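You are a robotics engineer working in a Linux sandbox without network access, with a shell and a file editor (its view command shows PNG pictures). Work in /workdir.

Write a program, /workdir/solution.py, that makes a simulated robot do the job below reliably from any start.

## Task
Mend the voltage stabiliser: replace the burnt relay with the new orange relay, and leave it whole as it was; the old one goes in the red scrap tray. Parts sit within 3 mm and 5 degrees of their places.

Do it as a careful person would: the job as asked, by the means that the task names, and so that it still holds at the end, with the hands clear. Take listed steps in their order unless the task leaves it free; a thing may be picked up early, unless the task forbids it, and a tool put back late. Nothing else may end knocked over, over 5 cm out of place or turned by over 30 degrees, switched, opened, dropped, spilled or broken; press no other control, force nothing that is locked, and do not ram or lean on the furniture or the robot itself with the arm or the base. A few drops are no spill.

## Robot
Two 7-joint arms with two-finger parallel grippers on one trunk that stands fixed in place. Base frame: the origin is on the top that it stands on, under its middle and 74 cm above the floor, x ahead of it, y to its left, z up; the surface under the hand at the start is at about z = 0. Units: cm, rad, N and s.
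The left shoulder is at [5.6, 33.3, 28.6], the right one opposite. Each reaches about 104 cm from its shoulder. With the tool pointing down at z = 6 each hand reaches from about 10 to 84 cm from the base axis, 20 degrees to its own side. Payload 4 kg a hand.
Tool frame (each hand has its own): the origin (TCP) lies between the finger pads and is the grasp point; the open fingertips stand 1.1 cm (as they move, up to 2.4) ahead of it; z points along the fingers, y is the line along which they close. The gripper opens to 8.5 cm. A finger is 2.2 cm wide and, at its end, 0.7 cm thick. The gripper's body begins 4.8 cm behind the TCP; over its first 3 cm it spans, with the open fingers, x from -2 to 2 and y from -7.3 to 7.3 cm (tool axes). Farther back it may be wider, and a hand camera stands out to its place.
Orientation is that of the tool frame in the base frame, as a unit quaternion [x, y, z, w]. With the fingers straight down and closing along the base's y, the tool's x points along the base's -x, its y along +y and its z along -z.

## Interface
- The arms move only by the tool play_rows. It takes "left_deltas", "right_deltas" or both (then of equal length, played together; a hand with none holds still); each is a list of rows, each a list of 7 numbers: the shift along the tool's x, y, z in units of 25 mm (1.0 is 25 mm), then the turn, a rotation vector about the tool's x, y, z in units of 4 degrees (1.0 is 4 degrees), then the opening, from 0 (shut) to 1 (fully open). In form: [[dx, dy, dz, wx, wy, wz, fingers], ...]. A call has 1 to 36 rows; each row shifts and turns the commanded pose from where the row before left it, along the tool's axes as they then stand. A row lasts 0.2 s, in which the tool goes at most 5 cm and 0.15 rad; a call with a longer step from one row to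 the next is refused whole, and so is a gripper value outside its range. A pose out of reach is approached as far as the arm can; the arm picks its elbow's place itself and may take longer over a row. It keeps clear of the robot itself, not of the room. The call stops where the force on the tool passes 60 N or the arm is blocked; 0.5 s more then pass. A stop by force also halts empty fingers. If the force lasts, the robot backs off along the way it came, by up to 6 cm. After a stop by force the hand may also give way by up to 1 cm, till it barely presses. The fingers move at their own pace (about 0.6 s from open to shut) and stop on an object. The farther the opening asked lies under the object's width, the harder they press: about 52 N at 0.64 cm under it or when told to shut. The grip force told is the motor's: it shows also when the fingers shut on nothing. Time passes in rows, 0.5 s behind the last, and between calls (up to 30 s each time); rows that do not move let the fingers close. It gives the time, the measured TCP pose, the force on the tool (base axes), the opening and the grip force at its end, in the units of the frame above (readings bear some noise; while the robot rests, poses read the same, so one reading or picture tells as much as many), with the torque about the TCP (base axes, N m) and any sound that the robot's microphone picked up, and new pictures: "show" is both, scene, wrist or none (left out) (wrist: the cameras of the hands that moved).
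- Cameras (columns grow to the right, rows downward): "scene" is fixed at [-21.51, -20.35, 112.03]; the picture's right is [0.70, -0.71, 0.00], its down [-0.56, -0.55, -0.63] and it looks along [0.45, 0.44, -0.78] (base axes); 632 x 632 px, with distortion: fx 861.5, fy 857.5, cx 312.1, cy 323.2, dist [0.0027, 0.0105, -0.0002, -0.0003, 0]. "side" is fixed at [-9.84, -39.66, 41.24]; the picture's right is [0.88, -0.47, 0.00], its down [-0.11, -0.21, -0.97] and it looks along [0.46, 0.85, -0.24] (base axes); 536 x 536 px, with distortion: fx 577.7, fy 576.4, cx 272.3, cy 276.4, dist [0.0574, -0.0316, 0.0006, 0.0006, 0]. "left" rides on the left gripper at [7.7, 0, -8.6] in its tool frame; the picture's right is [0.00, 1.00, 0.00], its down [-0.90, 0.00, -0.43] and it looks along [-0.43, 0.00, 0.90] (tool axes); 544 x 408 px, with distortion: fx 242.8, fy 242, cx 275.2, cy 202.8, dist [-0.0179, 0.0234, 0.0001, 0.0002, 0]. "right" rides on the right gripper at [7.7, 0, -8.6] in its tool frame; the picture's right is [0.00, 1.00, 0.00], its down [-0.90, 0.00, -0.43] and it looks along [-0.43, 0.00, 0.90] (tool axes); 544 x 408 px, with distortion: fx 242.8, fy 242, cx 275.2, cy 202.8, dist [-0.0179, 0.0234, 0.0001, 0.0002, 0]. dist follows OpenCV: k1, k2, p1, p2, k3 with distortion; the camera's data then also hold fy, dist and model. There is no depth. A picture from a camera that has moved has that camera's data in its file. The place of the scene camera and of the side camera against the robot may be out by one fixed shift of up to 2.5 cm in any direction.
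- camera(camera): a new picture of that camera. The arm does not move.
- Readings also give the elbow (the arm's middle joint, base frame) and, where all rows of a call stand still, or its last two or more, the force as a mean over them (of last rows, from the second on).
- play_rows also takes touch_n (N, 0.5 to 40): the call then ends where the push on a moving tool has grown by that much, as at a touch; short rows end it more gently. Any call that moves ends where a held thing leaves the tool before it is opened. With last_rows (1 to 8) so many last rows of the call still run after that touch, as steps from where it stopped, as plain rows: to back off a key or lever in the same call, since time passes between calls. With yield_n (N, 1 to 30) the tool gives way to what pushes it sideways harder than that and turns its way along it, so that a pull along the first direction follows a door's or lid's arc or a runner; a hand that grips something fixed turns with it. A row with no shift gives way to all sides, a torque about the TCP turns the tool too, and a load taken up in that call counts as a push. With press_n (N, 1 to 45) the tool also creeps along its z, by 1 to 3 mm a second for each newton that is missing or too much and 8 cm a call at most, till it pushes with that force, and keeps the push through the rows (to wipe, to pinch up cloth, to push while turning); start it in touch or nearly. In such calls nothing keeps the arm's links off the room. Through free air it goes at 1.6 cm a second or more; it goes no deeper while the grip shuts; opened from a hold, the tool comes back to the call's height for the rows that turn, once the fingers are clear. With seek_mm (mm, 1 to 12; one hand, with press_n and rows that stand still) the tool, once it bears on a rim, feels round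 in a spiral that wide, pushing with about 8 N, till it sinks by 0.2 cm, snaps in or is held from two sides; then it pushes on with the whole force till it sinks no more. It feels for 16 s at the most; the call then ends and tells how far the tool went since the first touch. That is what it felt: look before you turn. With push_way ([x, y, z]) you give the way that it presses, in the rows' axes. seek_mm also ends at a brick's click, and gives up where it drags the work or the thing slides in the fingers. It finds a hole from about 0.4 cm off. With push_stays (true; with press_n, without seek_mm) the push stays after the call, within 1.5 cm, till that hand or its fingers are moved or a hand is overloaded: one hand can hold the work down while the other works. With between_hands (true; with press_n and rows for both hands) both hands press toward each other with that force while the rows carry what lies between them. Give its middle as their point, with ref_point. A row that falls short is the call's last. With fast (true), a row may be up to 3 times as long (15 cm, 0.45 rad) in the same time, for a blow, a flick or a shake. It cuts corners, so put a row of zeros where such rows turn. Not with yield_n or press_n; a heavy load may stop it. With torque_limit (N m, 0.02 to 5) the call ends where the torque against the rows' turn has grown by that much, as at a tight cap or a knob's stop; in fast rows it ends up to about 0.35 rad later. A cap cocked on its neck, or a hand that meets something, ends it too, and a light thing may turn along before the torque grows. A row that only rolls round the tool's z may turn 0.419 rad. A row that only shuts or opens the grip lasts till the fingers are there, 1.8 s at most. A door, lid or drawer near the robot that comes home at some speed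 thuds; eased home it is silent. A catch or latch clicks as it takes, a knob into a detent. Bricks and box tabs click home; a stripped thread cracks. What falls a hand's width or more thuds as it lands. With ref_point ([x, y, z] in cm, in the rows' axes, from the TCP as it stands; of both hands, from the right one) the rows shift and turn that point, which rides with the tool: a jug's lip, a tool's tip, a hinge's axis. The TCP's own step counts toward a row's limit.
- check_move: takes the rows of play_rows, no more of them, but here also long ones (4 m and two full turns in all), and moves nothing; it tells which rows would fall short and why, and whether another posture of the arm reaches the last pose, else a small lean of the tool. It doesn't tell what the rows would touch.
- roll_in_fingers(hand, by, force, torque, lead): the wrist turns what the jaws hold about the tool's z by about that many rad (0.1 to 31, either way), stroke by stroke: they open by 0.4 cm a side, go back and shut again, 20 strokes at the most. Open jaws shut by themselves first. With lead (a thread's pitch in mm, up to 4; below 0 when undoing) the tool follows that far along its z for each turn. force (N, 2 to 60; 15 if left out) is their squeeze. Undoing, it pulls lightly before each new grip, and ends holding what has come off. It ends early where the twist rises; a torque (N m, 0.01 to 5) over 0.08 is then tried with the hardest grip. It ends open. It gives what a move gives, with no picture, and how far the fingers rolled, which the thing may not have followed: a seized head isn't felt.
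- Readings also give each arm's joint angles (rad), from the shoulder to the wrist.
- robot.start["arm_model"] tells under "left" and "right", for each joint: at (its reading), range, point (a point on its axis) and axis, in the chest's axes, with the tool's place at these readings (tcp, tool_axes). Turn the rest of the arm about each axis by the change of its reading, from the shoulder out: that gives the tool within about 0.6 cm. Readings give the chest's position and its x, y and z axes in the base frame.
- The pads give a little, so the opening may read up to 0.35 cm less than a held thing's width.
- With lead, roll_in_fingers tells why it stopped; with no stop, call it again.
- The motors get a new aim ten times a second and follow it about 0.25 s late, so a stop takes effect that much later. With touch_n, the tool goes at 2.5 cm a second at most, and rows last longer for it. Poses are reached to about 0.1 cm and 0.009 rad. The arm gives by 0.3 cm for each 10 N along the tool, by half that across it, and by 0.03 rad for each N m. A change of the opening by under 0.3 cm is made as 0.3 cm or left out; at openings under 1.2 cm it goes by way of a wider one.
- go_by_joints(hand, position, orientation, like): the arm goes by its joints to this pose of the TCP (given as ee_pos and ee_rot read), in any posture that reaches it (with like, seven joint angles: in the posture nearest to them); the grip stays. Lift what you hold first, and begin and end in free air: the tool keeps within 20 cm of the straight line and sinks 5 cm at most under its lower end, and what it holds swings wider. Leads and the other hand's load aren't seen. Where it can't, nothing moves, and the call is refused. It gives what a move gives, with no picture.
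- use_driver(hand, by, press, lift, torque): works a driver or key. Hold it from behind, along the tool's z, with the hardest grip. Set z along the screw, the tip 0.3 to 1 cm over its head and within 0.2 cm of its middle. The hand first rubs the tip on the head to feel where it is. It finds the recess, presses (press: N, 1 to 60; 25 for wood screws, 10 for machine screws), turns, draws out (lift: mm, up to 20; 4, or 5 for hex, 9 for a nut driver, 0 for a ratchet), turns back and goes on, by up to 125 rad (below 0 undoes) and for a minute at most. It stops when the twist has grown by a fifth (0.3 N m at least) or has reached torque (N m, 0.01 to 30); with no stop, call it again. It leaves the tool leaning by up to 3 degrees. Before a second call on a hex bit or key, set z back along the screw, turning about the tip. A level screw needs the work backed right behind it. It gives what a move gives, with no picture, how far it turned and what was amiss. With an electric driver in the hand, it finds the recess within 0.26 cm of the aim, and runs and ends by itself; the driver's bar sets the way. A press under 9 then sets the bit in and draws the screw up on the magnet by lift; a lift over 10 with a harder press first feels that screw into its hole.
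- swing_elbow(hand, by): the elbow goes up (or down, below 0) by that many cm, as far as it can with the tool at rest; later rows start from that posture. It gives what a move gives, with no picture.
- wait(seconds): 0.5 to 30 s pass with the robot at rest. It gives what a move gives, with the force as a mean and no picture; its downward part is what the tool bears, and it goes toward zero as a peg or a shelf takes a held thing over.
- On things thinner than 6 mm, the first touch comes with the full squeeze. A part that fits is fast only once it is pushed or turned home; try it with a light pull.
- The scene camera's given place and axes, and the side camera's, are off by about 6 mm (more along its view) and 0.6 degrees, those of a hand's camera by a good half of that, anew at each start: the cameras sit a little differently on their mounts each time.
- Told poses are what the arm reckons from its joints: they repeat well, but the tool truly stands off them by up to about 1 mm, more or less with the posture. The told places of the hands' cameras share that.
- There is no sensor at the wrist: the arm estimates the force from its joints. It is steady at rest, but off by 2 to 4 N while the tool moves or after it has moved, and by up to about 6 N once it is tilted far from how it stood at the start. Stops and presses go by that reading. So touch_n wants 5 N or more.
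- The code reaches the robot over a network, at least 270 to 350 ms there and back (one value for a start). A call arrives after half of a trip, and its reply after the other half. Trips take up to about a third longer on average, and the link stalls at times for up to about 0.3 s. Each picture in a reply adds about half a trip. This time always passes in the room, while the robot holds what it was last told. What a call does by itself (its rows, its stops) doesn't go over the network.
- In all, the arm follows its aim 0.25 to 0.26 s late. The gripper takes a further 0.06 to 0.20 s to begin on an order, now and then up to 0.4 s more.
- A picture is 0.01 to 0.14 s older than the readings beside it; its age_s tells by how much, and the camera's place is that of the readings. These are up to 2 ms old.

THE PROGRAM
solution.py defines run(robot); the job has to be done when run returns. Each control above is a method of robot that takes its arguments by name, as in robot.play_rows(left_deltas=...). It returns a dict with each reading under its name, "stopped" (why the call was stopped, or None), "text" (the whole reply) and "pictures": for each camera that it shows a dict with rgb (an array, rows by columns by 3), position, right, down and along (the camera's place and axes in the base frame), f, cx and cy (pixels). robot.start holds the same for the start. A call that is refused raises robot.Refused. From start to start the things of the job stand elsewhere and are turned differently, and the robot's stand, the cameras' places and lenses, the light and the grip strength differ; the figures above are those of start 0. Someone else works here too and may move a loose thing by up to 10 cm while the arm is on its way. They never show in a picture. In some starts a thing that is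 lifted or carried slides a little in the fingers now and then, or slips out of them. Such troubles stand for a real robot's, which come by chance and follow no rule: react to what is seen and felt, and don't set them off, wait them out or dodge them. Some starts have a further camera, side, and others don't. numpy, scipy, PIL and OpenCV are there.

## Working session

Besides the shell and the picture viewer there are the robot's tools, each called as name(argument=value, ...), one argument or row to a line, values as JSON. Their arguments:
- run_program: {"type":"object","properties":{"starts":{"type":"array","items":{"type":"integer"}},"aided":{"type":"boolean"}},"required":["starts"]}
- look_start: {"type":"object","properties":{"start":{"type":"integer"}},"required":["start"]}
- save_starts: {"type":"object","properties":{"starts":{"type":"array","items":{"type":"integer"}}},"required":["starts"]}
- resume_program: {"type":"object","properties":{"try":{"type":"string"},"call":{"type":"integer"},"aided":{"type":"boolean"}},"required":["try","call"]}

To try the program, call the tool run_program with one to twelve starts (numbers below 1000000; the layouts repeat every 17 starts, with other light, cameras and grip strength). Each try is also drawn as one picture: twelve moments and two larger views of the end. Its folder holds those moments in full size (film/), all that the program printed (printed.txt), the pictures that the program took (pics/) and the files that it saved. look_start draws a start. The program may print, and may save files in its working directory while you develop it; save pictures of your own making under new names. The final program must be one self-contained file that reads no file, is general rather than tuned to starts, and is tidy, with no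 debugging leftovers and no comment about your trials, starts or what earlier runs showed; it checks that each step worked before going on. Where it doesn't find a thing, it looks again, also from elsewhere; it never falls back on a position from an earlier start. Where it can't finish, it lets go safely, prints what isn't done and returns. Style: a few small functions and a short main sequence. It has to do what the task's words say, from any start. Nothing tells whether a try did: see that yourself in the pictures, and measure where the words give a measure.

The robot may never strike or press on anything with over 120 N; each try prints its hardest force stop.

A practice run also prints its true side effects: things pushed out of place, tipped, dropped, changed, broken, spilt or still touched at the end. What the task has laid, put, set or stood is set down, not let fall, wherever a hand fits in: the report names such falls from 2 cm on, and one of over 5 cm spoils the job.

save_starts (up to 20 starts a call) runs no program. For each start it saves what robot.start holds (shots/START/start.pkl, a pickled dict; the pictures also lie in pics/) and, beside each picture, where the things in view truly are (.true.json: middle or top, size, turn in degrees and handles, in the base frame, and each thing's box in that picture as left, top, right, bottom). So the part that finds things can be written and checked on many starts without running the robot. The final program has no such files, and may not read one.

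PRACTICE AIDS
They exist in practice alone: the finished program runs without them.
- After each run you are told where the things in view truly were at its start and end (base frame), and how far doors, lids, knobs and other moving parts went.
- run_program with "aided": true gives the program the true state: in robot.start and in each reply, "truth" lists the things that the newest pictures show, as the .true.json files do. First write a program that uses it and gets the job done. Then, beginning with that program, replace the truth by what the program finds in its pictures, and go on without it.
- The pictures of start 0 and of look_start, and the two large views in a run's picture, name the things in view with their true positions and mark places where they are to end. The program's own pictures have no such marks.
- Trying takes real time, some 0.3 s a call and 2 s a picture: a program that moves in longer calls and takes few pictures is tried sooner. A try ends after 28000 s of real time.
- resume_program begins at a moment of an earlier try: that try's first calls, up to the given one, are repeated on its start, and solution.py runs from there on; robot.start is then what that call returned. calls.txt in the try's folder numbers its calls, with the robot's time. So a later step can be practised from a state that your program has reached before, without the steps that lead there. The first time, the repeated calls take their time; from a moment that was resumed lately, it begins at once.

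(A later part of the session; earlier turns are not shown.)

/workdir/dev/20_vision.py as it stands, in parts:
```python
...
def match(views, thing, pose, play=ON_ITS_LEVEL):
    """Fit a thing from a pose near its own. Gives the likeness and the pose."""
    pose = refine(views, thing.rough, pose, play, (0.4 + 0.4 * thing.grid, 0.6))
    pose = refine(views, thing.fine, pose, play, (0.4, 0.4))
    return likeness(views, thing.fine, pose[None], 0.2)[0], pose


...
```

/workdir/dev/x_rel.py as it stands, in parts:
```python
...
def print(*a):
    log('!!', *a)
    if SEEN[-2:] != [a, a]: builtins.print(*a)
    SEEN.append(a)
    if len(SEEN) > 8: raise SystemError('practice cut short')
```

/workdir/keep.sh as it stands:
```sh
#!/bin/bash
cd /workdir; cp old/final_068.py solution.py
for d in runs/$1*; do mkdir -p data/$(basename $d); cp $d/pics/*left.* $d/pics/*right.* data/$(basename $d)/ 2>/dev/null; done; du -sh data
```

run_program(
  starts=[0,9,11,16],
  aided=true,
)

```text
start 0: the program crashed; ended at 972 s after 372 calls; force stops 3, the hardest at 104 N; side effects: none; picture: runs/071_start0/film.png
truly, at the start (base frame, cm): voltage stabiliser middle [24.1, 20.8, 3.9], turned -88.0 degrees; orange relay middle [23.9, 25.8, 9.1], turned 92.0 degrees; orange relay middle [24.3, 15.8, 9.1], turned 92.0 degrees; orange relay middle [39.0, 14.0, 1.2], turned -97.0 degrees; clear cover middle [24.1, 20.8, 10.8], turned -88.0 degrees; burnt relay middle [24.1, 20.8, 9.1], turned 92.0 degrees; red scrap tray top [28.3, 40.0, 0.4], turned 90.0 degrees; relay block middle [26.8, 4.0, 0.8], turned -90.0 degrees; leaflet middle [56.5, 19.2, 13.3], turned -98.0 degrees; orange pack cover middle [46.3, -15.5, 6.6], turned -90.0 degrees; cell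 holder middle [36.3, -15.5, 0.9], turned -90.0 degrees; cell holder middle [26.8, -15.5, 0.9], turned -90.0 degrees; red scrap tray middle [28.3, 40.0, 1.5], turned -90.0 degrees; blue spacer middle [37.3, -27.5, 1.5], turned 90.0 degrees; black thumb nut middle [43.3, -27.5, 0.8], turned 90.0 degrees; yellow banana plug middle [40.7, 58.2, 0.6], turned 90.0 degrees
truly, at the end (base frame, cm): voltage stabiliser middle [24.1, 20.8, 3.9], turned -88.0 degrees; orange relay middle [23.9, 25.8, 9.1], turned 92.0 degrees; orange relay middle [24.3, 15.8, 9.1], turned 92.0 degrees; orange relay middle [15.6, 20.6, 2.2], turned 66.0 degrees; clear cover middle [24.1, 20.8, 10.8], turned -88.0 degrees; burnt relay middle [24.1, 20.8, 9.1], turned 92.0 degrees; red scrap tray top [28.3, 40.0, 0.4], turned 90.0 degrees; relay block middle [26.8, 4.0, 0.8], turned -90.0 degrees; red scrap tray middle [28.3, 40.0, 1.5], turned -90.0 degrees; teal cell middle [31.6, -45.8, 3.8], turned -60.0 degrees; teal cell middle [27.0, -45.8, 3.8], turned 160.0 degrees; teal cell middle [31.6, -50.0, 3.8], turned 80.0 degrees; teal cell middle [27.0, -50.0, 3.8], turned 90.0 degrees; teal cell middle [31.6, -54.2, 3.8], turned 10.0 degrees; blue spacer middle [37.3, -32.5, 1.5], turned 90.0 degrees; fuse block middle [39.8, -38.7, 0.7], turned -90.0 degrees
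Trouble: the left hand did not get to its place (stopped in row 14 (left hand): the force on the tool passed its limit at 104 N (the readings are from after the stop); the commanded pose is now the measured one).
Trouble: the new relay did not go between the fingers.
Trouble: the new relay was not found.
Trouble: the left hand did not get to its place (stopped in row 22 (left hand): the force on the tool passed its limit at 66 N (the readings are from after the stop); the commanded pose is now the measured one).
Trouble: the left hand did not get to its place (stopped in row 3 (left hand): the force on the tool passed its limit at 82 N (the readings are from after the stop); the commanded pose is now the measured one).
Trouble: the new relay cannot be moved from where it seems to be.
Trouble: the new relay cannot be moved from where it seems to be.
Trouble: the new relay was not found.
Trouble: the new relay is turned.
Traceback (most recent call last):
  File "solution.py", line 1193, in attempt
    step(bench, thing)
    ~~~~^^^^^^^^^^^^^^
  File "solution.py", line 1284, in _drop
    bring(bench, part, goals)
    ~~~~~^^^^^^^^^^^^^^^^^^^^
  File "solution.py", line 1042, in bring
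    pick(bench, part, goals, penalties)
    ~~~~^^^^^^^^^^^^^^^^^^^^^^^^^^^^^^^
  File "solution.py", line 1006, in pick
    raise Trouble(f"the {part.name} is turned")
<run_path>.Trouble: the new relay is turned

During handling of the above exception, another exception occurred:

Traceback (most recent call last):
  File "solution.py", line 1291, in run
    _run(robot)
    ~~~~^^^^^^^
  File "solution.py", line 1271, in run
    _run0(robot)
    ~~~~~^^^^^^^
  File "solution.py", line 1215, in run
    if stuck or not attempt(bench, step, thing):
                    ~~~~~~~^^^^^^^^^^^^^^^^^^^^
  File "solution.py", line 1261, in attempt
    return _attempt(bench, step, thing)
  File "solution.py", line 1197, in attempt
    print(f"Trouble: {error}.")
    ~~~~~^^^^^^^^^^^^^^^^^^^^^^
  File "solution.py", line 1297, in print
    if len(SEEN) > 8: raise SystemError('practice cut short')
                      ^^^^^^^^^^^^^^^^^^^^^^^^^^^^^^^^^^^^^^^
SystemError: practice cut short

start 9: the program crashed; ended at 786 s after 279 calls; force stops 0; side effects: none; picture: runs/071_start9/film.png
truly, at the start (base frame, cm): voltage stabiliser middle [27.6, 36.4, 3.9], turned -57.0 degrees; orange relay middle [24.8, 40.5, 9.1], turned 123.0 degrees; orange relay middle [30.3, 32.2, 9.1], turned 123.0 degrees; orange relay middle [29.2, 19.2, 1.2], turned -16.0 degrees; clear cover middle [27.6, 36.4, 10.8], turned -57.0 degrees; burnt relay middle [27.6, 36.4, 9.1], turned 123.0 degrees; red scrap tray top [23.3, 55.0, 0.4], turned 90.0 degrees; orange pack cover middle [41.3, -0.5, 6.6], turned -90.0 degrees; leaflet middle [53.2, 36.0, 13.3], turned -87.0 degrees; cell holder middle [31.3, -0.5, 0.9], turned -90.0 degrees; black thumb nut middle [38.3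, -12.5, 0.8], turned 90.0 degrees; blue spacer middle [32.3, -12.5, 1.5], turned 90.0 degrees; cell holder middle [21.8, -0.5, 0.9], turned -90.0 degrees; leaflet middle [58.2, -17.5, 13.3], turned -90.0 degrees; blue spacer middle [32.3, -17.5, 1.5], turned 90.0 degrees; black thumb nut middle [38.3, -18.0, 0.8], turned 90.0 degrees
truly, at the end (base frame, cm): voltage stabiliser middle [27.6, 36.4, 3.9], turned -57.0 degrees; orange relay middle [24.8, 40.5, 9.1], turned 123.0 degrees; orange relay middle [30.3, 32.2, 9.1], turned 123.0 degrees; orange relay middle [18.1, 36.4, 1.2], turned -145.0 degrees; clear cover middle [27.6, 36.4, 10.8], turned -57.0 degrees; burnt relay middle [27.6, 36.4, 9.1], turned 123.0 degrees; red scrap tray top [23.3, 55.0, 0.4], turned 90.0 degrees; red scrap tray middle [23.3, 55.0, 1.5], turned -90.0 degrees; relay block middle [21.8, 19.0, 0.8], turned -90.0 degrees; teal cell middle [26.6, -39.2, 3.8], turned 10.0 degrees; teal cell middle [26.6, -35.0, 3.8], turned 80.0 degrees; yellow banana lead middle [23.5, 75.8, 0.3]; teal cell middle [26.6, -30.8, 3.8], turned -60.0 degrees; teal cell middle [22.0, -35.0, 3.8], turned 90.0 degrees; green contact board middle [36.0, -35.0, 2.1], turned -90.0 degrees; teal cell middle [22.0, -30.8, 3.8], turned 160.0 degrees
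Trouble: the new relay cannot be moved from where it seems to be.
Trouble: the new relay cannot be moved from where it seems to be.
Traceback (most recent call last):
  File "solution.py", line 1193, in attempt
    step(bench, thing)
    ~~~~^^^^^^^^^^^^^^
  File "solution.py", line 1122, in stand_on_table
    put_aside(bench, part)
    ~~~~~~~~~^^^^^^^^^^^^^
  File "solution.py", line 1077, in put_aside
    set_down(bench, goals[bring(bench, part, goals, penalties - penalties.min(initial=UNFIT))])
                          ~~~~~^^^^^^^^^^^^^^^^^^^^^^^^^^^^^^^^^^^^^^^^^^^^^^^^^^^^^^^^^^^^^^
  File "solution.py", line 1042, in bring
    pick(bench, part, goals, penalties)
    ~~~~^^^^^^^^^^^^^^^^^^^^^^^^^^^^^^^
  File "solution.py", line 1002, in pick
    grip, in_hand, width = choose_grip(arm, bench.room(without=[part]), part, at, goals, penalties)
                           ~~~~~~~~~~~^^^^^^^^^^^^^^^^^^^^^^^^^^^^^^^^^^^^^^^^^^^^^^^^^^^^^^^^^^^^^
  File "solution.py", line 788, in choose_grip
    raise Lost(part, at, "cannot be moved from where it seems to be")
<run_path>.Lost: the new relay cannot be moved from where it seems to be

During handling of the above exception, another exception occurred:

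Traceback (most recent call last):
  File "solution.py", line 1291, in run
    _run(robot)
    ~~~~^^^^^^^
  File "solution.py", line 1271, in run
    _run0(robot)
    ~~~~~^^^^^^^
  File "solution.py", line 1215, in run
    if stuck or not attempt(bench, step, thing):
                    ~~~~~~~^^^^^^^^^^^^^^^^^^^^
  File "solution.py", line 1261, in attempt
    return _attempt(bench, step, thing)
  File "solution.py", line 1197, in attempt
    print(f"Trouble: {error}.")
    ~~~~~^^^^^^^^^^^^^^^^^^^^^^
  File "solution.py", line 1297, in print
    if len(SEEN) > 8: raise SystemError('practice cut short')
                      ^^^^^^^^^^^^^^^^^^^^^^^^^^^^^^^^^^^^^^^
SystemError: practice cut short

start 11: the program crashed; ended at 1037 s after 422 calls; force stops 0; side effects: stab case is still touched; picture: runs/071_start11/film.png
truly, at the start (base frame, cm): voltage stabiliser middle [20.0, 27.8, 3.9], turned -98.0 degrees; orange relay middle [20.7, 32.7, 9.1], turned 82.0 degrees; orange relay middle [19.2, 22.8, 9.1], turned 82.0 degrees; orange relay middle [32.4, 17.5, 1.2], turned -2.0 degrees; clear cover middle [20.0, 27.8, 10.8], turned -98.0 degrees; burnt relay middle [20.0, 27.8, 9.1], turned 82.0 degrees; red scrap tray top [23.3, 45.0, 0.4], turned 90.0 degrees; orange pack cover middle [41.3, -10.5, 6.6], turned -90.0 degrees; cell holder middle [31.3, -10.5, 0.9], turned -90.0 degrees; relay block middle [21.8, 9.0, 0.8], turned -90.0 degrees; leaflet middle [49.3, 26.4, 13.3], turned -97.0 degrees; cell holder middle [21.8, -10.5, 0.9], turned -90.0 degrees; black thumb nut middle [38.3, -22.5, 0.8], turned 90.0 degrees; blue spacer middle [32.3, -22.5, 1.5], turned 90.0 degrees; red scrap tray middle [23.3, 45.0, 1.5], turned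 -90.0 degrees; yellow banana plug middle [35.7, 63.2, 0.6], turned 90.0 degrees
truly, at the end (base frame, cm): voltage stabiliser middle [20.0, 27.8, 3.9], turned -98.0 degrees; orange relay middle [20.7, 32.7, 9.1], turned 82.0 degrees; orange relay middle [19.2, 22.8, 9.1], turned 82.0 degrees; orange relay middle [10.7, 20.6, 2.2], turned -61.0 degrees; clear cover middle [20.0, 27.8, 10.9], turned -98.0 degrees; burnt relay middle [20.0, 27.8, 9.1], turned 82.0 degrees; red scrap tray top [23.3, 45.0, 0.4], turned 90.0 degrees; relay block middle [21.8, 9.0, 0.8], turned -90.0 degrees; red scrap tray middle [23.3, 45.0, 1.5], turned -90.0 degrees; cell holder middle [21.8, -10.5, 0.9], turned -90.0 degrees; teal cell middle [26.6, -40.8, 3.8], turned -60.0 degrees; teal cell middle [26.6, -45.0, 3.8], turned 80.0 degrees; teal cell middle [26.6, -49.2, 3.8], turned 10.0 degrees; teal cell middle [22.0, -40.8, 3.8], turned 160.0 degrees; teal cell middle [22.0, -45.0, 3.8], turned 90.0 degrees; green contact board middle [36.0, -45.0, 2.1], turned -90.0 degrees
Trouble: the new relay is not where it was.
Trouble: the new relay has moved.
Trouble: the new relay did not go between the fingers.
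Trouble: the new relay did not go between the fingers.
Trouble: the new relay was not found.
Trouble: the new relay is not where it was.
Trouble: the new relay did not go between the fingers.
Trouble: the new relay did not go between the fingers.
Trouble: the new relay is not where it was.
Trouble: the new relay did not go between the fingers.
Trouble: the new relay did not go between the fingers.
Traceback (most recent call last):
  File "solution.py", line 1193, in attempt
    step(bench, thing)
    ~~~~^^^^^^^^^^^^^^
  File "solution.py", line 1284, in _drop
    bring(bench, part, goals)
    ~~~~~^^^^^^^^^^^^^^^^^^^^
  File "solution.py", line 1042, in bring
    pick(bench, part, goals, penalties)
    ~~~~^^^^^^^^^^^^^^^^^^^^^^^^^^^^^^^
  File "solution.py", line 1010, in pick
    raise Lost(part, at, "did not go between the fingers")
<run_path>.Lost: the new relay did not go between the fingers

During handling of the above exception, another exception occurred:

Traceback (most recent call last):
  File "solution.py", line 1291, in run
    _run(robot)
    ~~~~^^^^^^^
  File "solution.py", line 1271, in run
    _run0(robot)
    ~~~~~^^^^^^^
  File "solution.py", line 1215, in run
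    if stuck or not attempt(bench, step, thing):
                    ~~~~~~~^^^^^^^^^^^^^^^^^^^^
  File "solution.py", line 1261, in attempt
    return _attempt(bench, step, thing)
  File "solution.py", line 1197, in attempt
    print(f"Trouble: {error}.")
    ~~~~~^^^^^^^^^^^^^^^^^^^^^^
  File "solution.py", line 1297, in print
    if len(SEEN) > 8: raise SystemError('practice cut short')
                      ^^^^^^^^^^^^^^^^^^^^^^^^^^^^^^^^^^^^^^^
SystemError: practice cut short

start 16: the program crashed; ended at 1203 s after 519 calls; force stops 0; side effects: none; picture: runs/071_start16/film.png
truly, at the start (base frame, cm): voltage stabiliser middle [28.6, 28.2, 3.9], turned -85.0 degrees; orange relay middle [28.1, 33.2, 9.1], turned 95.0 degrees; orange relay middle [29.0, 23.2, 9.1], turned 95.0 degrees; orange relay middle [40.3, 19.5, 1.2], turned -108.0 degrees; clear cover middle [28.6, 28.2, 10.8], turned -85.0 degrees; burnt relay middle [28.6, 28.2, 9.1], turned 95.0 degrees; red scrap tray top [28.3, 45.0, 0.4], turned 90.0 degrees; leaflet middle [54.9, 24.1, 13.3], turned -89.0 degrees; orange pack cover middle [46.3, -10.5, 6.6], turned -90.0 degrees; yellow banana plug middle [40.7, 63.2, 0.6], turned 90.0 degrees; relay block middle [26.8, 9.0, 0.8], turned -90.0 degrees; cell holder middle [36.3, -10.5, 0.9], turned -90.0 degrees; yellow banana plug middle [40.7, 68.4, 0.6], turned 90.0 degrees; red scrap tray middle [28.3, 45.0, 1.5], turned -90.0 degrees; cell holder middle [26.8, -10.5, 0.9], turned -90.0 degrees; yellow banana lead middle [28.5, 65.8, 0.3]
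truly, at the end (base frame, cm): voltage stabiliser middle [28.6, 28.2, 3.9], turned -85.0 degrees; orange relay middle [28.1, 33.2, 9.1], turned 95.0 degrees; orange relay middle [29.0, 23.2, 9.1], turned 95.0 degrees; orange relay middle [9.0, 26.3, 1.2], turned 102.0 degrees; clear cover middle [28.6, 28.2, 10.8], turned -85.0 degrees; burnt relay middle [28.6, 28.2, 9.1], turned 95.0 degrees; red scrap tray top [28.3, 45.0, 0.4], turned 90.0 degrees; teal cell middle [31.6, -40.8, 3.8], turned -60.0 degrees; teal cell middle [31.6, -45.0, 3.8], turned 80.0 degrees; teal cell middle [27.0, -40.8, 3.8], turned 160.0 degrees; teal cell middle [27.0, -45.0, 3.8], turned 90.0 degrees; teal cell middle [31.6, -49.2, 3.8], turned 10.0 degrees; cell block middle [29.3, -45.0, 1.2], turned -90.0 degrees; orange pack cover middle [46.3, -10.5, 6.6], turned -90.0 degrees; green contact board middle [41.0, -45.0, 2.1], turned -90.0 degrees; fuse block middle [39.8, -33.7, 0.7], turned -90.0 degrees
Trouble: the new relay has moved.
Trouble: the new relay has moved.
Trouble: the new relay cannot be moved from where it seems to be.
Trouble: the new relay cannot be moved from where it seems to be.
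Traceback (most recent call last):
  File "solution.py", line 1193, in attempt
    step(bench, thing)
    ~~~~^^^^^^^^^^^^^^
  File "solution.py", line 1122, in stand_on_table
    put_aside(bench, part)
    ~~~~~~~~~^^^^^^^^^^^^^
  File "solution.py", line 1077, in put_aside
    set_down(bench, goals[bring(bench, part, goals, penalties - penalties.min(initial=UNFIT))])
                          ~~~~~^^^^^^^^^^^^^^^^^^^^^^^^^^^^^^^^^^^^^^^^^^^^^^^^^^^^^^^^^^^^^^
  File "solution.py", line 1042, in bring
    pick(bench, part, goals, penalties)
    ~~~~^^^^^^^^^^^^^^^^^^^^^^^^^^^^^^^
  File "solution.py", line 1002, in pick
    grip, in_hand, width = choose_grip(arm, bench.room(without=[part]), part, at, goals, penalties)
                           ~~~~~~~~~~~^^^^^^^^^^^^^^^^^^^^^^^^^^^^^^^^^^^^^^^^^^^^^^^^^^^^^^^^^^^^^
  File "solution.py", line 788, in choose_grip
    raise Lost(part, at, "cannot be moved from where it seems to be")
<run_path>.Lost: the new relay cannot be moved from where it seems to be

During handling of the above exception, another exception occurred:

Traceback (most recent call last):
  File "solution.py", line 1291, in run
    _run(robot)
    ~~~~^^^^^^^
  File "solution.py", line 1271, in run
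    _run0(robot)
    ~~~~~^^^^^^^
  File "solution.py", line 1215, in run
    if stuck or not attempt(bench, step, thing):
                    ~~~~~~~^^^^^^^^^^^^^^^^^^^^
  File "solution.py", line 1261, in attempt
    return _attempt(bench, step, thing)
  File "solution.py", line 1197, in attempt
    print(f"Trouble: {error}.")
    ~~~~~^^^^^^^^^^^^^^^^^^^^^^
  File "solution.py", line 1297, in print
    if len(SEEN) > 8: raise SystemError('practice cut short')
                      ^^^^^^^^^^^^^^^^^^^^^^^^^^^^^^^^^^^^^^^
SystemError: practice cut short
```

```bash
cd /workdir; ./keep.sh 071; cat > tmp/dl.py <<'E'
import sys,glob,re
for f in sorted(glob.glob(f'/workdir/runs/{sys.argv[1]}*/log.txt')):
    print('#####',f.split('/')[-2]); L=[l.rstrip() for l in open(f) if 'guess' not in l]; on=False; n=0
    for l,m in zip(L,L[1:]+['']):
        if l=='DROP': on=True; print('DROP'); continue
        if '_drop' in l: on=False
        if 'grip?' in l and 'grip?' in m: n+=1; continue
        if l.startswith('!!') or on and re.match(r'inspect|   grip|check|   set',l):
            l=re.sub(r' +',' ',l.replace('new relay ',''))
            if 'grip?' in l: l=re.match(r'.*skew \S+ \S+',l)[0]+f' ({n} refused)'
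            if l.startswith('check'):
                l='  ck '+l[l.index('err'):]
                e=[float(x) for x in re.findall(r'-?\d+\.\d*',l)[:3]]
                if max(map(abs,e))<.3: continue
            if l.startswith(' set') and abs(float(re.findall(r'-?\d+\.\d*',l)[2]))<.5: continue
            print(l[:110])
        n=0
E
python tmp/dl.py 071
```

```text
571M	data
##### 071_start0
DROP
inspect #23 0.68 [10.25 24.51 1.4 ] err [-0.14 0.12 0. ] yaw 179.1 tilt 90/90
 grip? 98.5 [10.2 -1.09 2.71 -0.47 -0.61] skew 0.25 4.3 (5 refused)
 grip? 20.7 [47.28 -1.48 2.68 -0.89 -0. ] skew 0.0 2.4 (0 refused)
 grip? 8.9 [31.59 -1.25 2.83 -0.32 -0.7 ] skew 0.0 2.4 (0 refused)
DROP
inspect #39 0.5 [15.63 20.89 2.6 ] err [-0.1 0.15 0.01] yaw 1.8 tilt 26/26
 grip? 227.8 [15.81 -0.92 3.85 -1.14 -0.44] skew 0.0 2.4 (0 refused)
!! Trouble: the left hand did not get to its place (stopped in row 14 (left hand): the force on the tool passe
 grip? 240.2 [15.81 -0.92 3.85 2. 0.44] skew 0.0 2.4 (0 refused)
!! Trouble: the did not go between the fingers.
inspect #45 0.4 [15.88 21.02 2.6 ] err [ 0.28 0.42 -0.03] yaw -1.3 tilt 0/27
inspect #47 0.3 [15.69 20.65 1.2 ] err [ 0.12 -0.38 -1. ] yaw 119.6 tilt 90/27
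inspect #49 0.09 [29.58 32.22 9.29] err [13.99 11.19 7.04] yaw -63.3 tilt 83/27
!! Trouble: the was not found.
inspect #54 0.55 [15.67 20.93 2.66] err [-0.07 0.18 0.09] yaw 1.1 tilt 28/27
inspect #56 0.3 [15.44 20.27 1.2 ] err [-0.37 -0.71 -1. ] yaw 86.5 tilt 90/27
inspect #58 0.18 [24.38 34.05 1.2 ] err [ 9.21 13.49 -1. ] yaw -150.0 tilt 90/27
 grip? 243.3 [15.76 -0.91 3.96 -1.15 -0.35] skew 0.0 2.4 (0 refused)
!! Trouble: the left hand did not get to its place (stopped in row 22 (left hand): the force on the tool passe
 grip? 249.5 [15.79 -0.91 3.9 2. 0.44] skew 0.0 2.4 (0 refused)
!! Trouble: the left hand did not get to its place (stopped in row 3 (left hand): the force on the tool passed
!! Trouble: the cannot be moved from where it seems to be.
inspect #63 0.55 [15.63 20.85 2.68] err [-0.1 0.1 0.1] yaw 0.8 tilt 27/27
inspect #65 0.17 [25.42 34.06 1.2 ] err [ 9.81 13.89 -1. ] yaw -65.4 tilt 90/27
!! Trouble: the cannot be moved from where it seems to be.
inspect #70 0.3 [15.7 20.68 2.89] err [-0.02 -0.02 0.3 ] yaw -8.6 tilt 22/27
inspect #72 0.15 [23.45 33.67 9.9 ] err [ 7.42 13.06 7.74] yaw 25.0 tilt 94/27
inspect #74 0.23 [23.54 36.01 1.2 ] err [ 7.94 14.98 -1. ] yaw 113.9 tilt 90/27
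!! Trouble: the was not found.
inspect #79 0.45 [15.67 20.82 2.6 ] err [ 0.07 0.22 -0.03] yaw -3.0 tilt 0/27
inspect #81 0.14 [23.38 33.66 9.82] err [ 7.35 13.04 7.65] yaw 25.5 tilt 94/27
!! Trouble: the is turned.
##### 071_start11
!! Trouble: the is not where it was.
DROP
inspect #26 0.78 [11.27 -0.23 1.2 ] err [ 0.03 -0.1 0. ] yaw -1.3 tilt 90/90
 grip? 66.0 [34.48 -1.41 2.85 0.19 -0.61] skew 0.5 2.8 (0 refused)
!! Trouble: the has moved.
inspect #33 0.75 [11.32 -0.24 1.2 ] err [ 0.08 -0.12 0. ] yaw -1.1 tilt 90/90
 grip? 83.3 [33.47 -1.41 2.85 2.33 -0.26] skew 0.5 2.8 (0 refused)
 grip? 21.3 [36.48 -0.8 2.74 1.83 0.79] skew 0.0 2.8 (0 refused)
DROP
inspect #46 0.45 [10.67 20.47 2.6 ] err [-0.03 -0.13 -0.03] yaw -4.0 tilt 0/0
!! Trouble: the did not go between the fingers.
!! Trouble: the did not go between the fingers.
!! Trouble: the was not found.
!! Trouble: the is not where it was.
!! Trouble: the did not go between the fingers.
!! Trouble: the did not go between the fingers.
!! Trouble: the is not where it was.
!! Trouble: the did not go between the fingers.
!! Trouble: the did not go between the fingers.
##### 071_start16
DROP
inspect #25 0.68 [17.57 25.34 1.2 ] err [-0.11 0.11 0. ] yaw 0.5 tilt 90/90
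 grip? 26.4 [13.96 -0.65 2.81 -1.45 -0.7 ] skew 0.0 2.8 (0 refused)
!! Trouble: the has moved.
inspect #32 0.68 [17.56 25.32 1.2 ] err [-0.13 0.09 0. ] yaw 0.4 tilt 90/90
 grip? 62.9 [13.96 -0.65 2.81 -1.45 -0.7 ] skew 0.0 2.8 (1 refused)
!! Trouble: the has moved.
inspect #39 0.68 [17.58 25.32 1.2 ] err [-0.11 0.09 0. ] yaw 0.7 tilt 90/90
 grip? 86.4 [14.26 -0.66 2.65 1.95 0.87] skew 0.25 2.8 (1 refused)
DROP
inspect #49 0.75 [ 8.52 26.21 1.2 ] err [-0.06 -0.01 0. ] yaw -0.7 tilt 90/90
 grip? 241.7 [ 7.66 -1.34 2.74 -1.1 -0.79] skew 0.5 2.8 (13 refused)
!! Trouble: the cannot be moved from where it seems to be.
inspect #54 0.9 [ 8.45 26.12 1.2 ] err [-0.13 -0.09 0. ] yaw -0.2 tilt 90/90
 grip? 249.4 [ 7.74 -1.35 2.74 2.06 0.79] skew 0.5 2.8 (15 refused)
!! Trouble: the cannot be moved from where it seems to be.
inspect #59 0.91 [ 8.46 26.11 1.2 ] err [-0.12 -0.1 0. ] yaw 0.1 tilt 90/90
 grip? 242.4 [ 7.75 -1.35 2.74 -1.08 -0.79] skew 0.5 2.8 (14 refused)
!! Trouble: the cannot be moved from where it seems to be.
inspect #64 0.9 [ 8.45 26.13 1.2 ] err [-0.13 -0.08 0. ] yaw -0.1 tilt 90/90
 grip? 225.6 [ 7.92 -1.18 2.71 2.96 0.61] skew 0.0 4.3 (14 refused)
!! Trouble: the cannot be moved from where it seems to be.
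inspect #69 0.89 [ 8.46 26.13 1.2 ] err [-0.12 -0.08 0. ] yaw 0.1 tilt 90/90
 grip? 242.6 [ 7.73 -1.35 2.74 -1.08 -0.79] skew 0.5 2.8 (14 refused)
!! Trouble: the cannot be moved from where it seems to be.
inspect #74 0.89 [ 8.45 26.11 1.2 ] err [-0.12 -0.1 0. ] yaw -0.2 tilt 90/90
 grip? 248.0 [ 7.75 -1.35 2.74 2.06 0.79] skew 0.5 2.8 (15 refused)
!! Trouble: the cannot be moved from where it seems to be.
inspect #79 0.89 [ 8.46 26.1 1.2 ] err [-0.12 -0.11 0. ] yaw 0.2 tilt 90/90
 grip? 243.2 [ 7.77 -1.35 2.74 -1.07 -0.79] skew 0.5 2.8 (14 refused)
!! Trouble: the cannot be moved from where it seems to be.
inspect #84 0.91 [ 8.46 26.1 1.2 ] err [-0.12 -0.11 0. ] yaw 0.1 tilt 90/90
 grip? 240.7 [ 7.76 -1.35 2.74 -1.08 -0.79] skew 0.5 2.8 (14 refused)
!! Trouble: the cannot be moved from where it seems to be.
inspect #89 0.9 [ 8.47 26.11 1.2 ] err [-0.11 -0.1 0. ] yaw -0.1 tilt 90/90
 grip? 249.1 [ 7.75 -1.35 2.74 2.06 0.79] skew 0.5 2.8 (15 refused)
!! Trouble: the cannot be moved from where it seems to be.
##### 071_start9
DROP
inspect #23 0.7 [17.82 36.8 1.2 ] err [-0.02 0.06 0. ] yaw -178.9 tilt 90/90
!! Trouble: the cannot be moved from where it seems to be.
inspect #28 0.84 [17.82 36.79 1.2 ] err [-0.04 0.03 0. ] yaw -1.3 tilt 90/90
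!! Trouble: the cannot be moved from where it seems to be.
inspect #33 0.89 [17.82 36.82 1.2 ] err [-0.04 0.06 0. ] yaw -0.8 tilt 90/90
!! Trouble: the cannot be moved from where it seems to be.
inspect #38 0.57 [17.76 36.75 1.2 ] err [-0.12 -0.01 0. ] yaw -3.1 tilt 90/90
inspect #40 0.13 [24.87 40.81 13.01] err [ 6.73 4.36 11.39] yaw -92.4 tilt 9/90
!! Trouble: the cannot be moved from where it seems to be.
inspect #45 0.72 [17.82 36.78 1.2 ] err [-0.04 0.02 0. ] yaw -0.7 tilt 90/90
!! Trouble: the cannot be moved from where it seems to be.
inspect #50 0.62 [17.81 36.79 1.2 ] err [-0.05 0.04 0. ] yaw -0.7 tilt 90/90
!! Trouble: the cannot be moved from where it seems to be.
inspect #55 0.09 [25.2 41.75 14.08] err [ 7.32 5.72 12.93] yaw 116.0 tilt 96/90
inspect #57 0.64 [17.85 36.76 1.2 ] err [-0.01 0. 0. ] yaw -0.7 tilt 90/90
!! Trouble: the cannot be moved from where it seems to be.
inspect #62 0.77 [17.83 36.82 1.2 ] err [-0.02 0.07 0. ] yaw -179.3 tilt 90/90
!! Trouble: the cannot be moved from where it seems to be.
inspect #67 0.88 [17.83 36.79 1.2 ] err [-0.04 0.03 0. ] yaw -1.7 tilt 90/90
!! Trouble: the cannot be moved from where it seems to be.
```

```bash
cd /workdir; ls; ls dev old tmp | head -120; cat build.sh keep.sh; diff solution.py old/final_068.py && echo same
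```

```text
build.sh
data
dev
keep.sh
mont.py
old
pics
pr.sh
runs
shots
solution.py
start0
tmp
dev:
05_log.py
10_geometry.py
15_things.py
20_vision.py
30_room.py
40_arm.py
50_bench.py
60_job.py
90_dev.py
base0.py
kin0.py
x_312.py
x_504.py
x_cov.py
x_drop.py
x_len.py
x_rel.py
x_res.py
x_side.py
x_t.py
x_tru.py

old:
dev1
dev2
dev3
dev4
dev5
dev6
dev_063
dev_064
final_046.py
final_055.py
final_056.py
final_058.py
final_066.py
final_068.py
vis1.py

tmp:
a.png
c2.py
c3.py
c4.py
cal.py
cd.py
cf2.py
ck.py
conf.py
cur.py
cur_final.py
data.py
dbg.py
dl.py
e1.txt
e2.txt
e66.png
ed.py
ep.py
f312.py
f422.py
flip.py
flip2.py
g312.py
gr.py
h312.py
lc.py
lg.py
loc.py
lv.py
lw.py
m.png
m2.png
maps.py
mc.py
mock.py
mv.py
n0.pkl
p312.npy
pg.py
plan.py
s0_left.png
s0_right.png
s0_scene.png
s0_side.png
show.py
slips.txt
sum.py
sw.py
sw2.py
t.py
t0.png
t1.png
t10.png
t11.png
t12.png
t13.png
t14.png
t15.png
t16.png
t17.png
t18.png
t19.png
t2.png
t20.png
t21.png
t22.png
t23.png
t24.png
t25.png
t26.png
t27.png
t28.png
t29.png
t3.png
t4.png
t5.png
t6.png
t7.png
#!/bin/bash
# usage: build.sh dev [extra files] | final
cd /workdir/dev
F="10_geometry.py 15_things.py 20_vision.py 30_room.py 40_arm.py 50_bench.py 60_job.py"
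if [ "$1" = final ]; then cat $F | grep -v '# DEV$' > ../solution.py; else shift; cat $F 90_dev.py "$@" > ../solution.py; fi
cd .. && python -c "import solution" && wc -l solution.py
#!/bin/bash
cd /workdir; cp old/final_068.py solution.py
for d in runs/$1*; do mkdir -p data/$(basename $d); cp $d/pics/*left.* $d/pics/*right.* data/$(basename $d)/ 2>/dev/null; done; du -sh data
same
```

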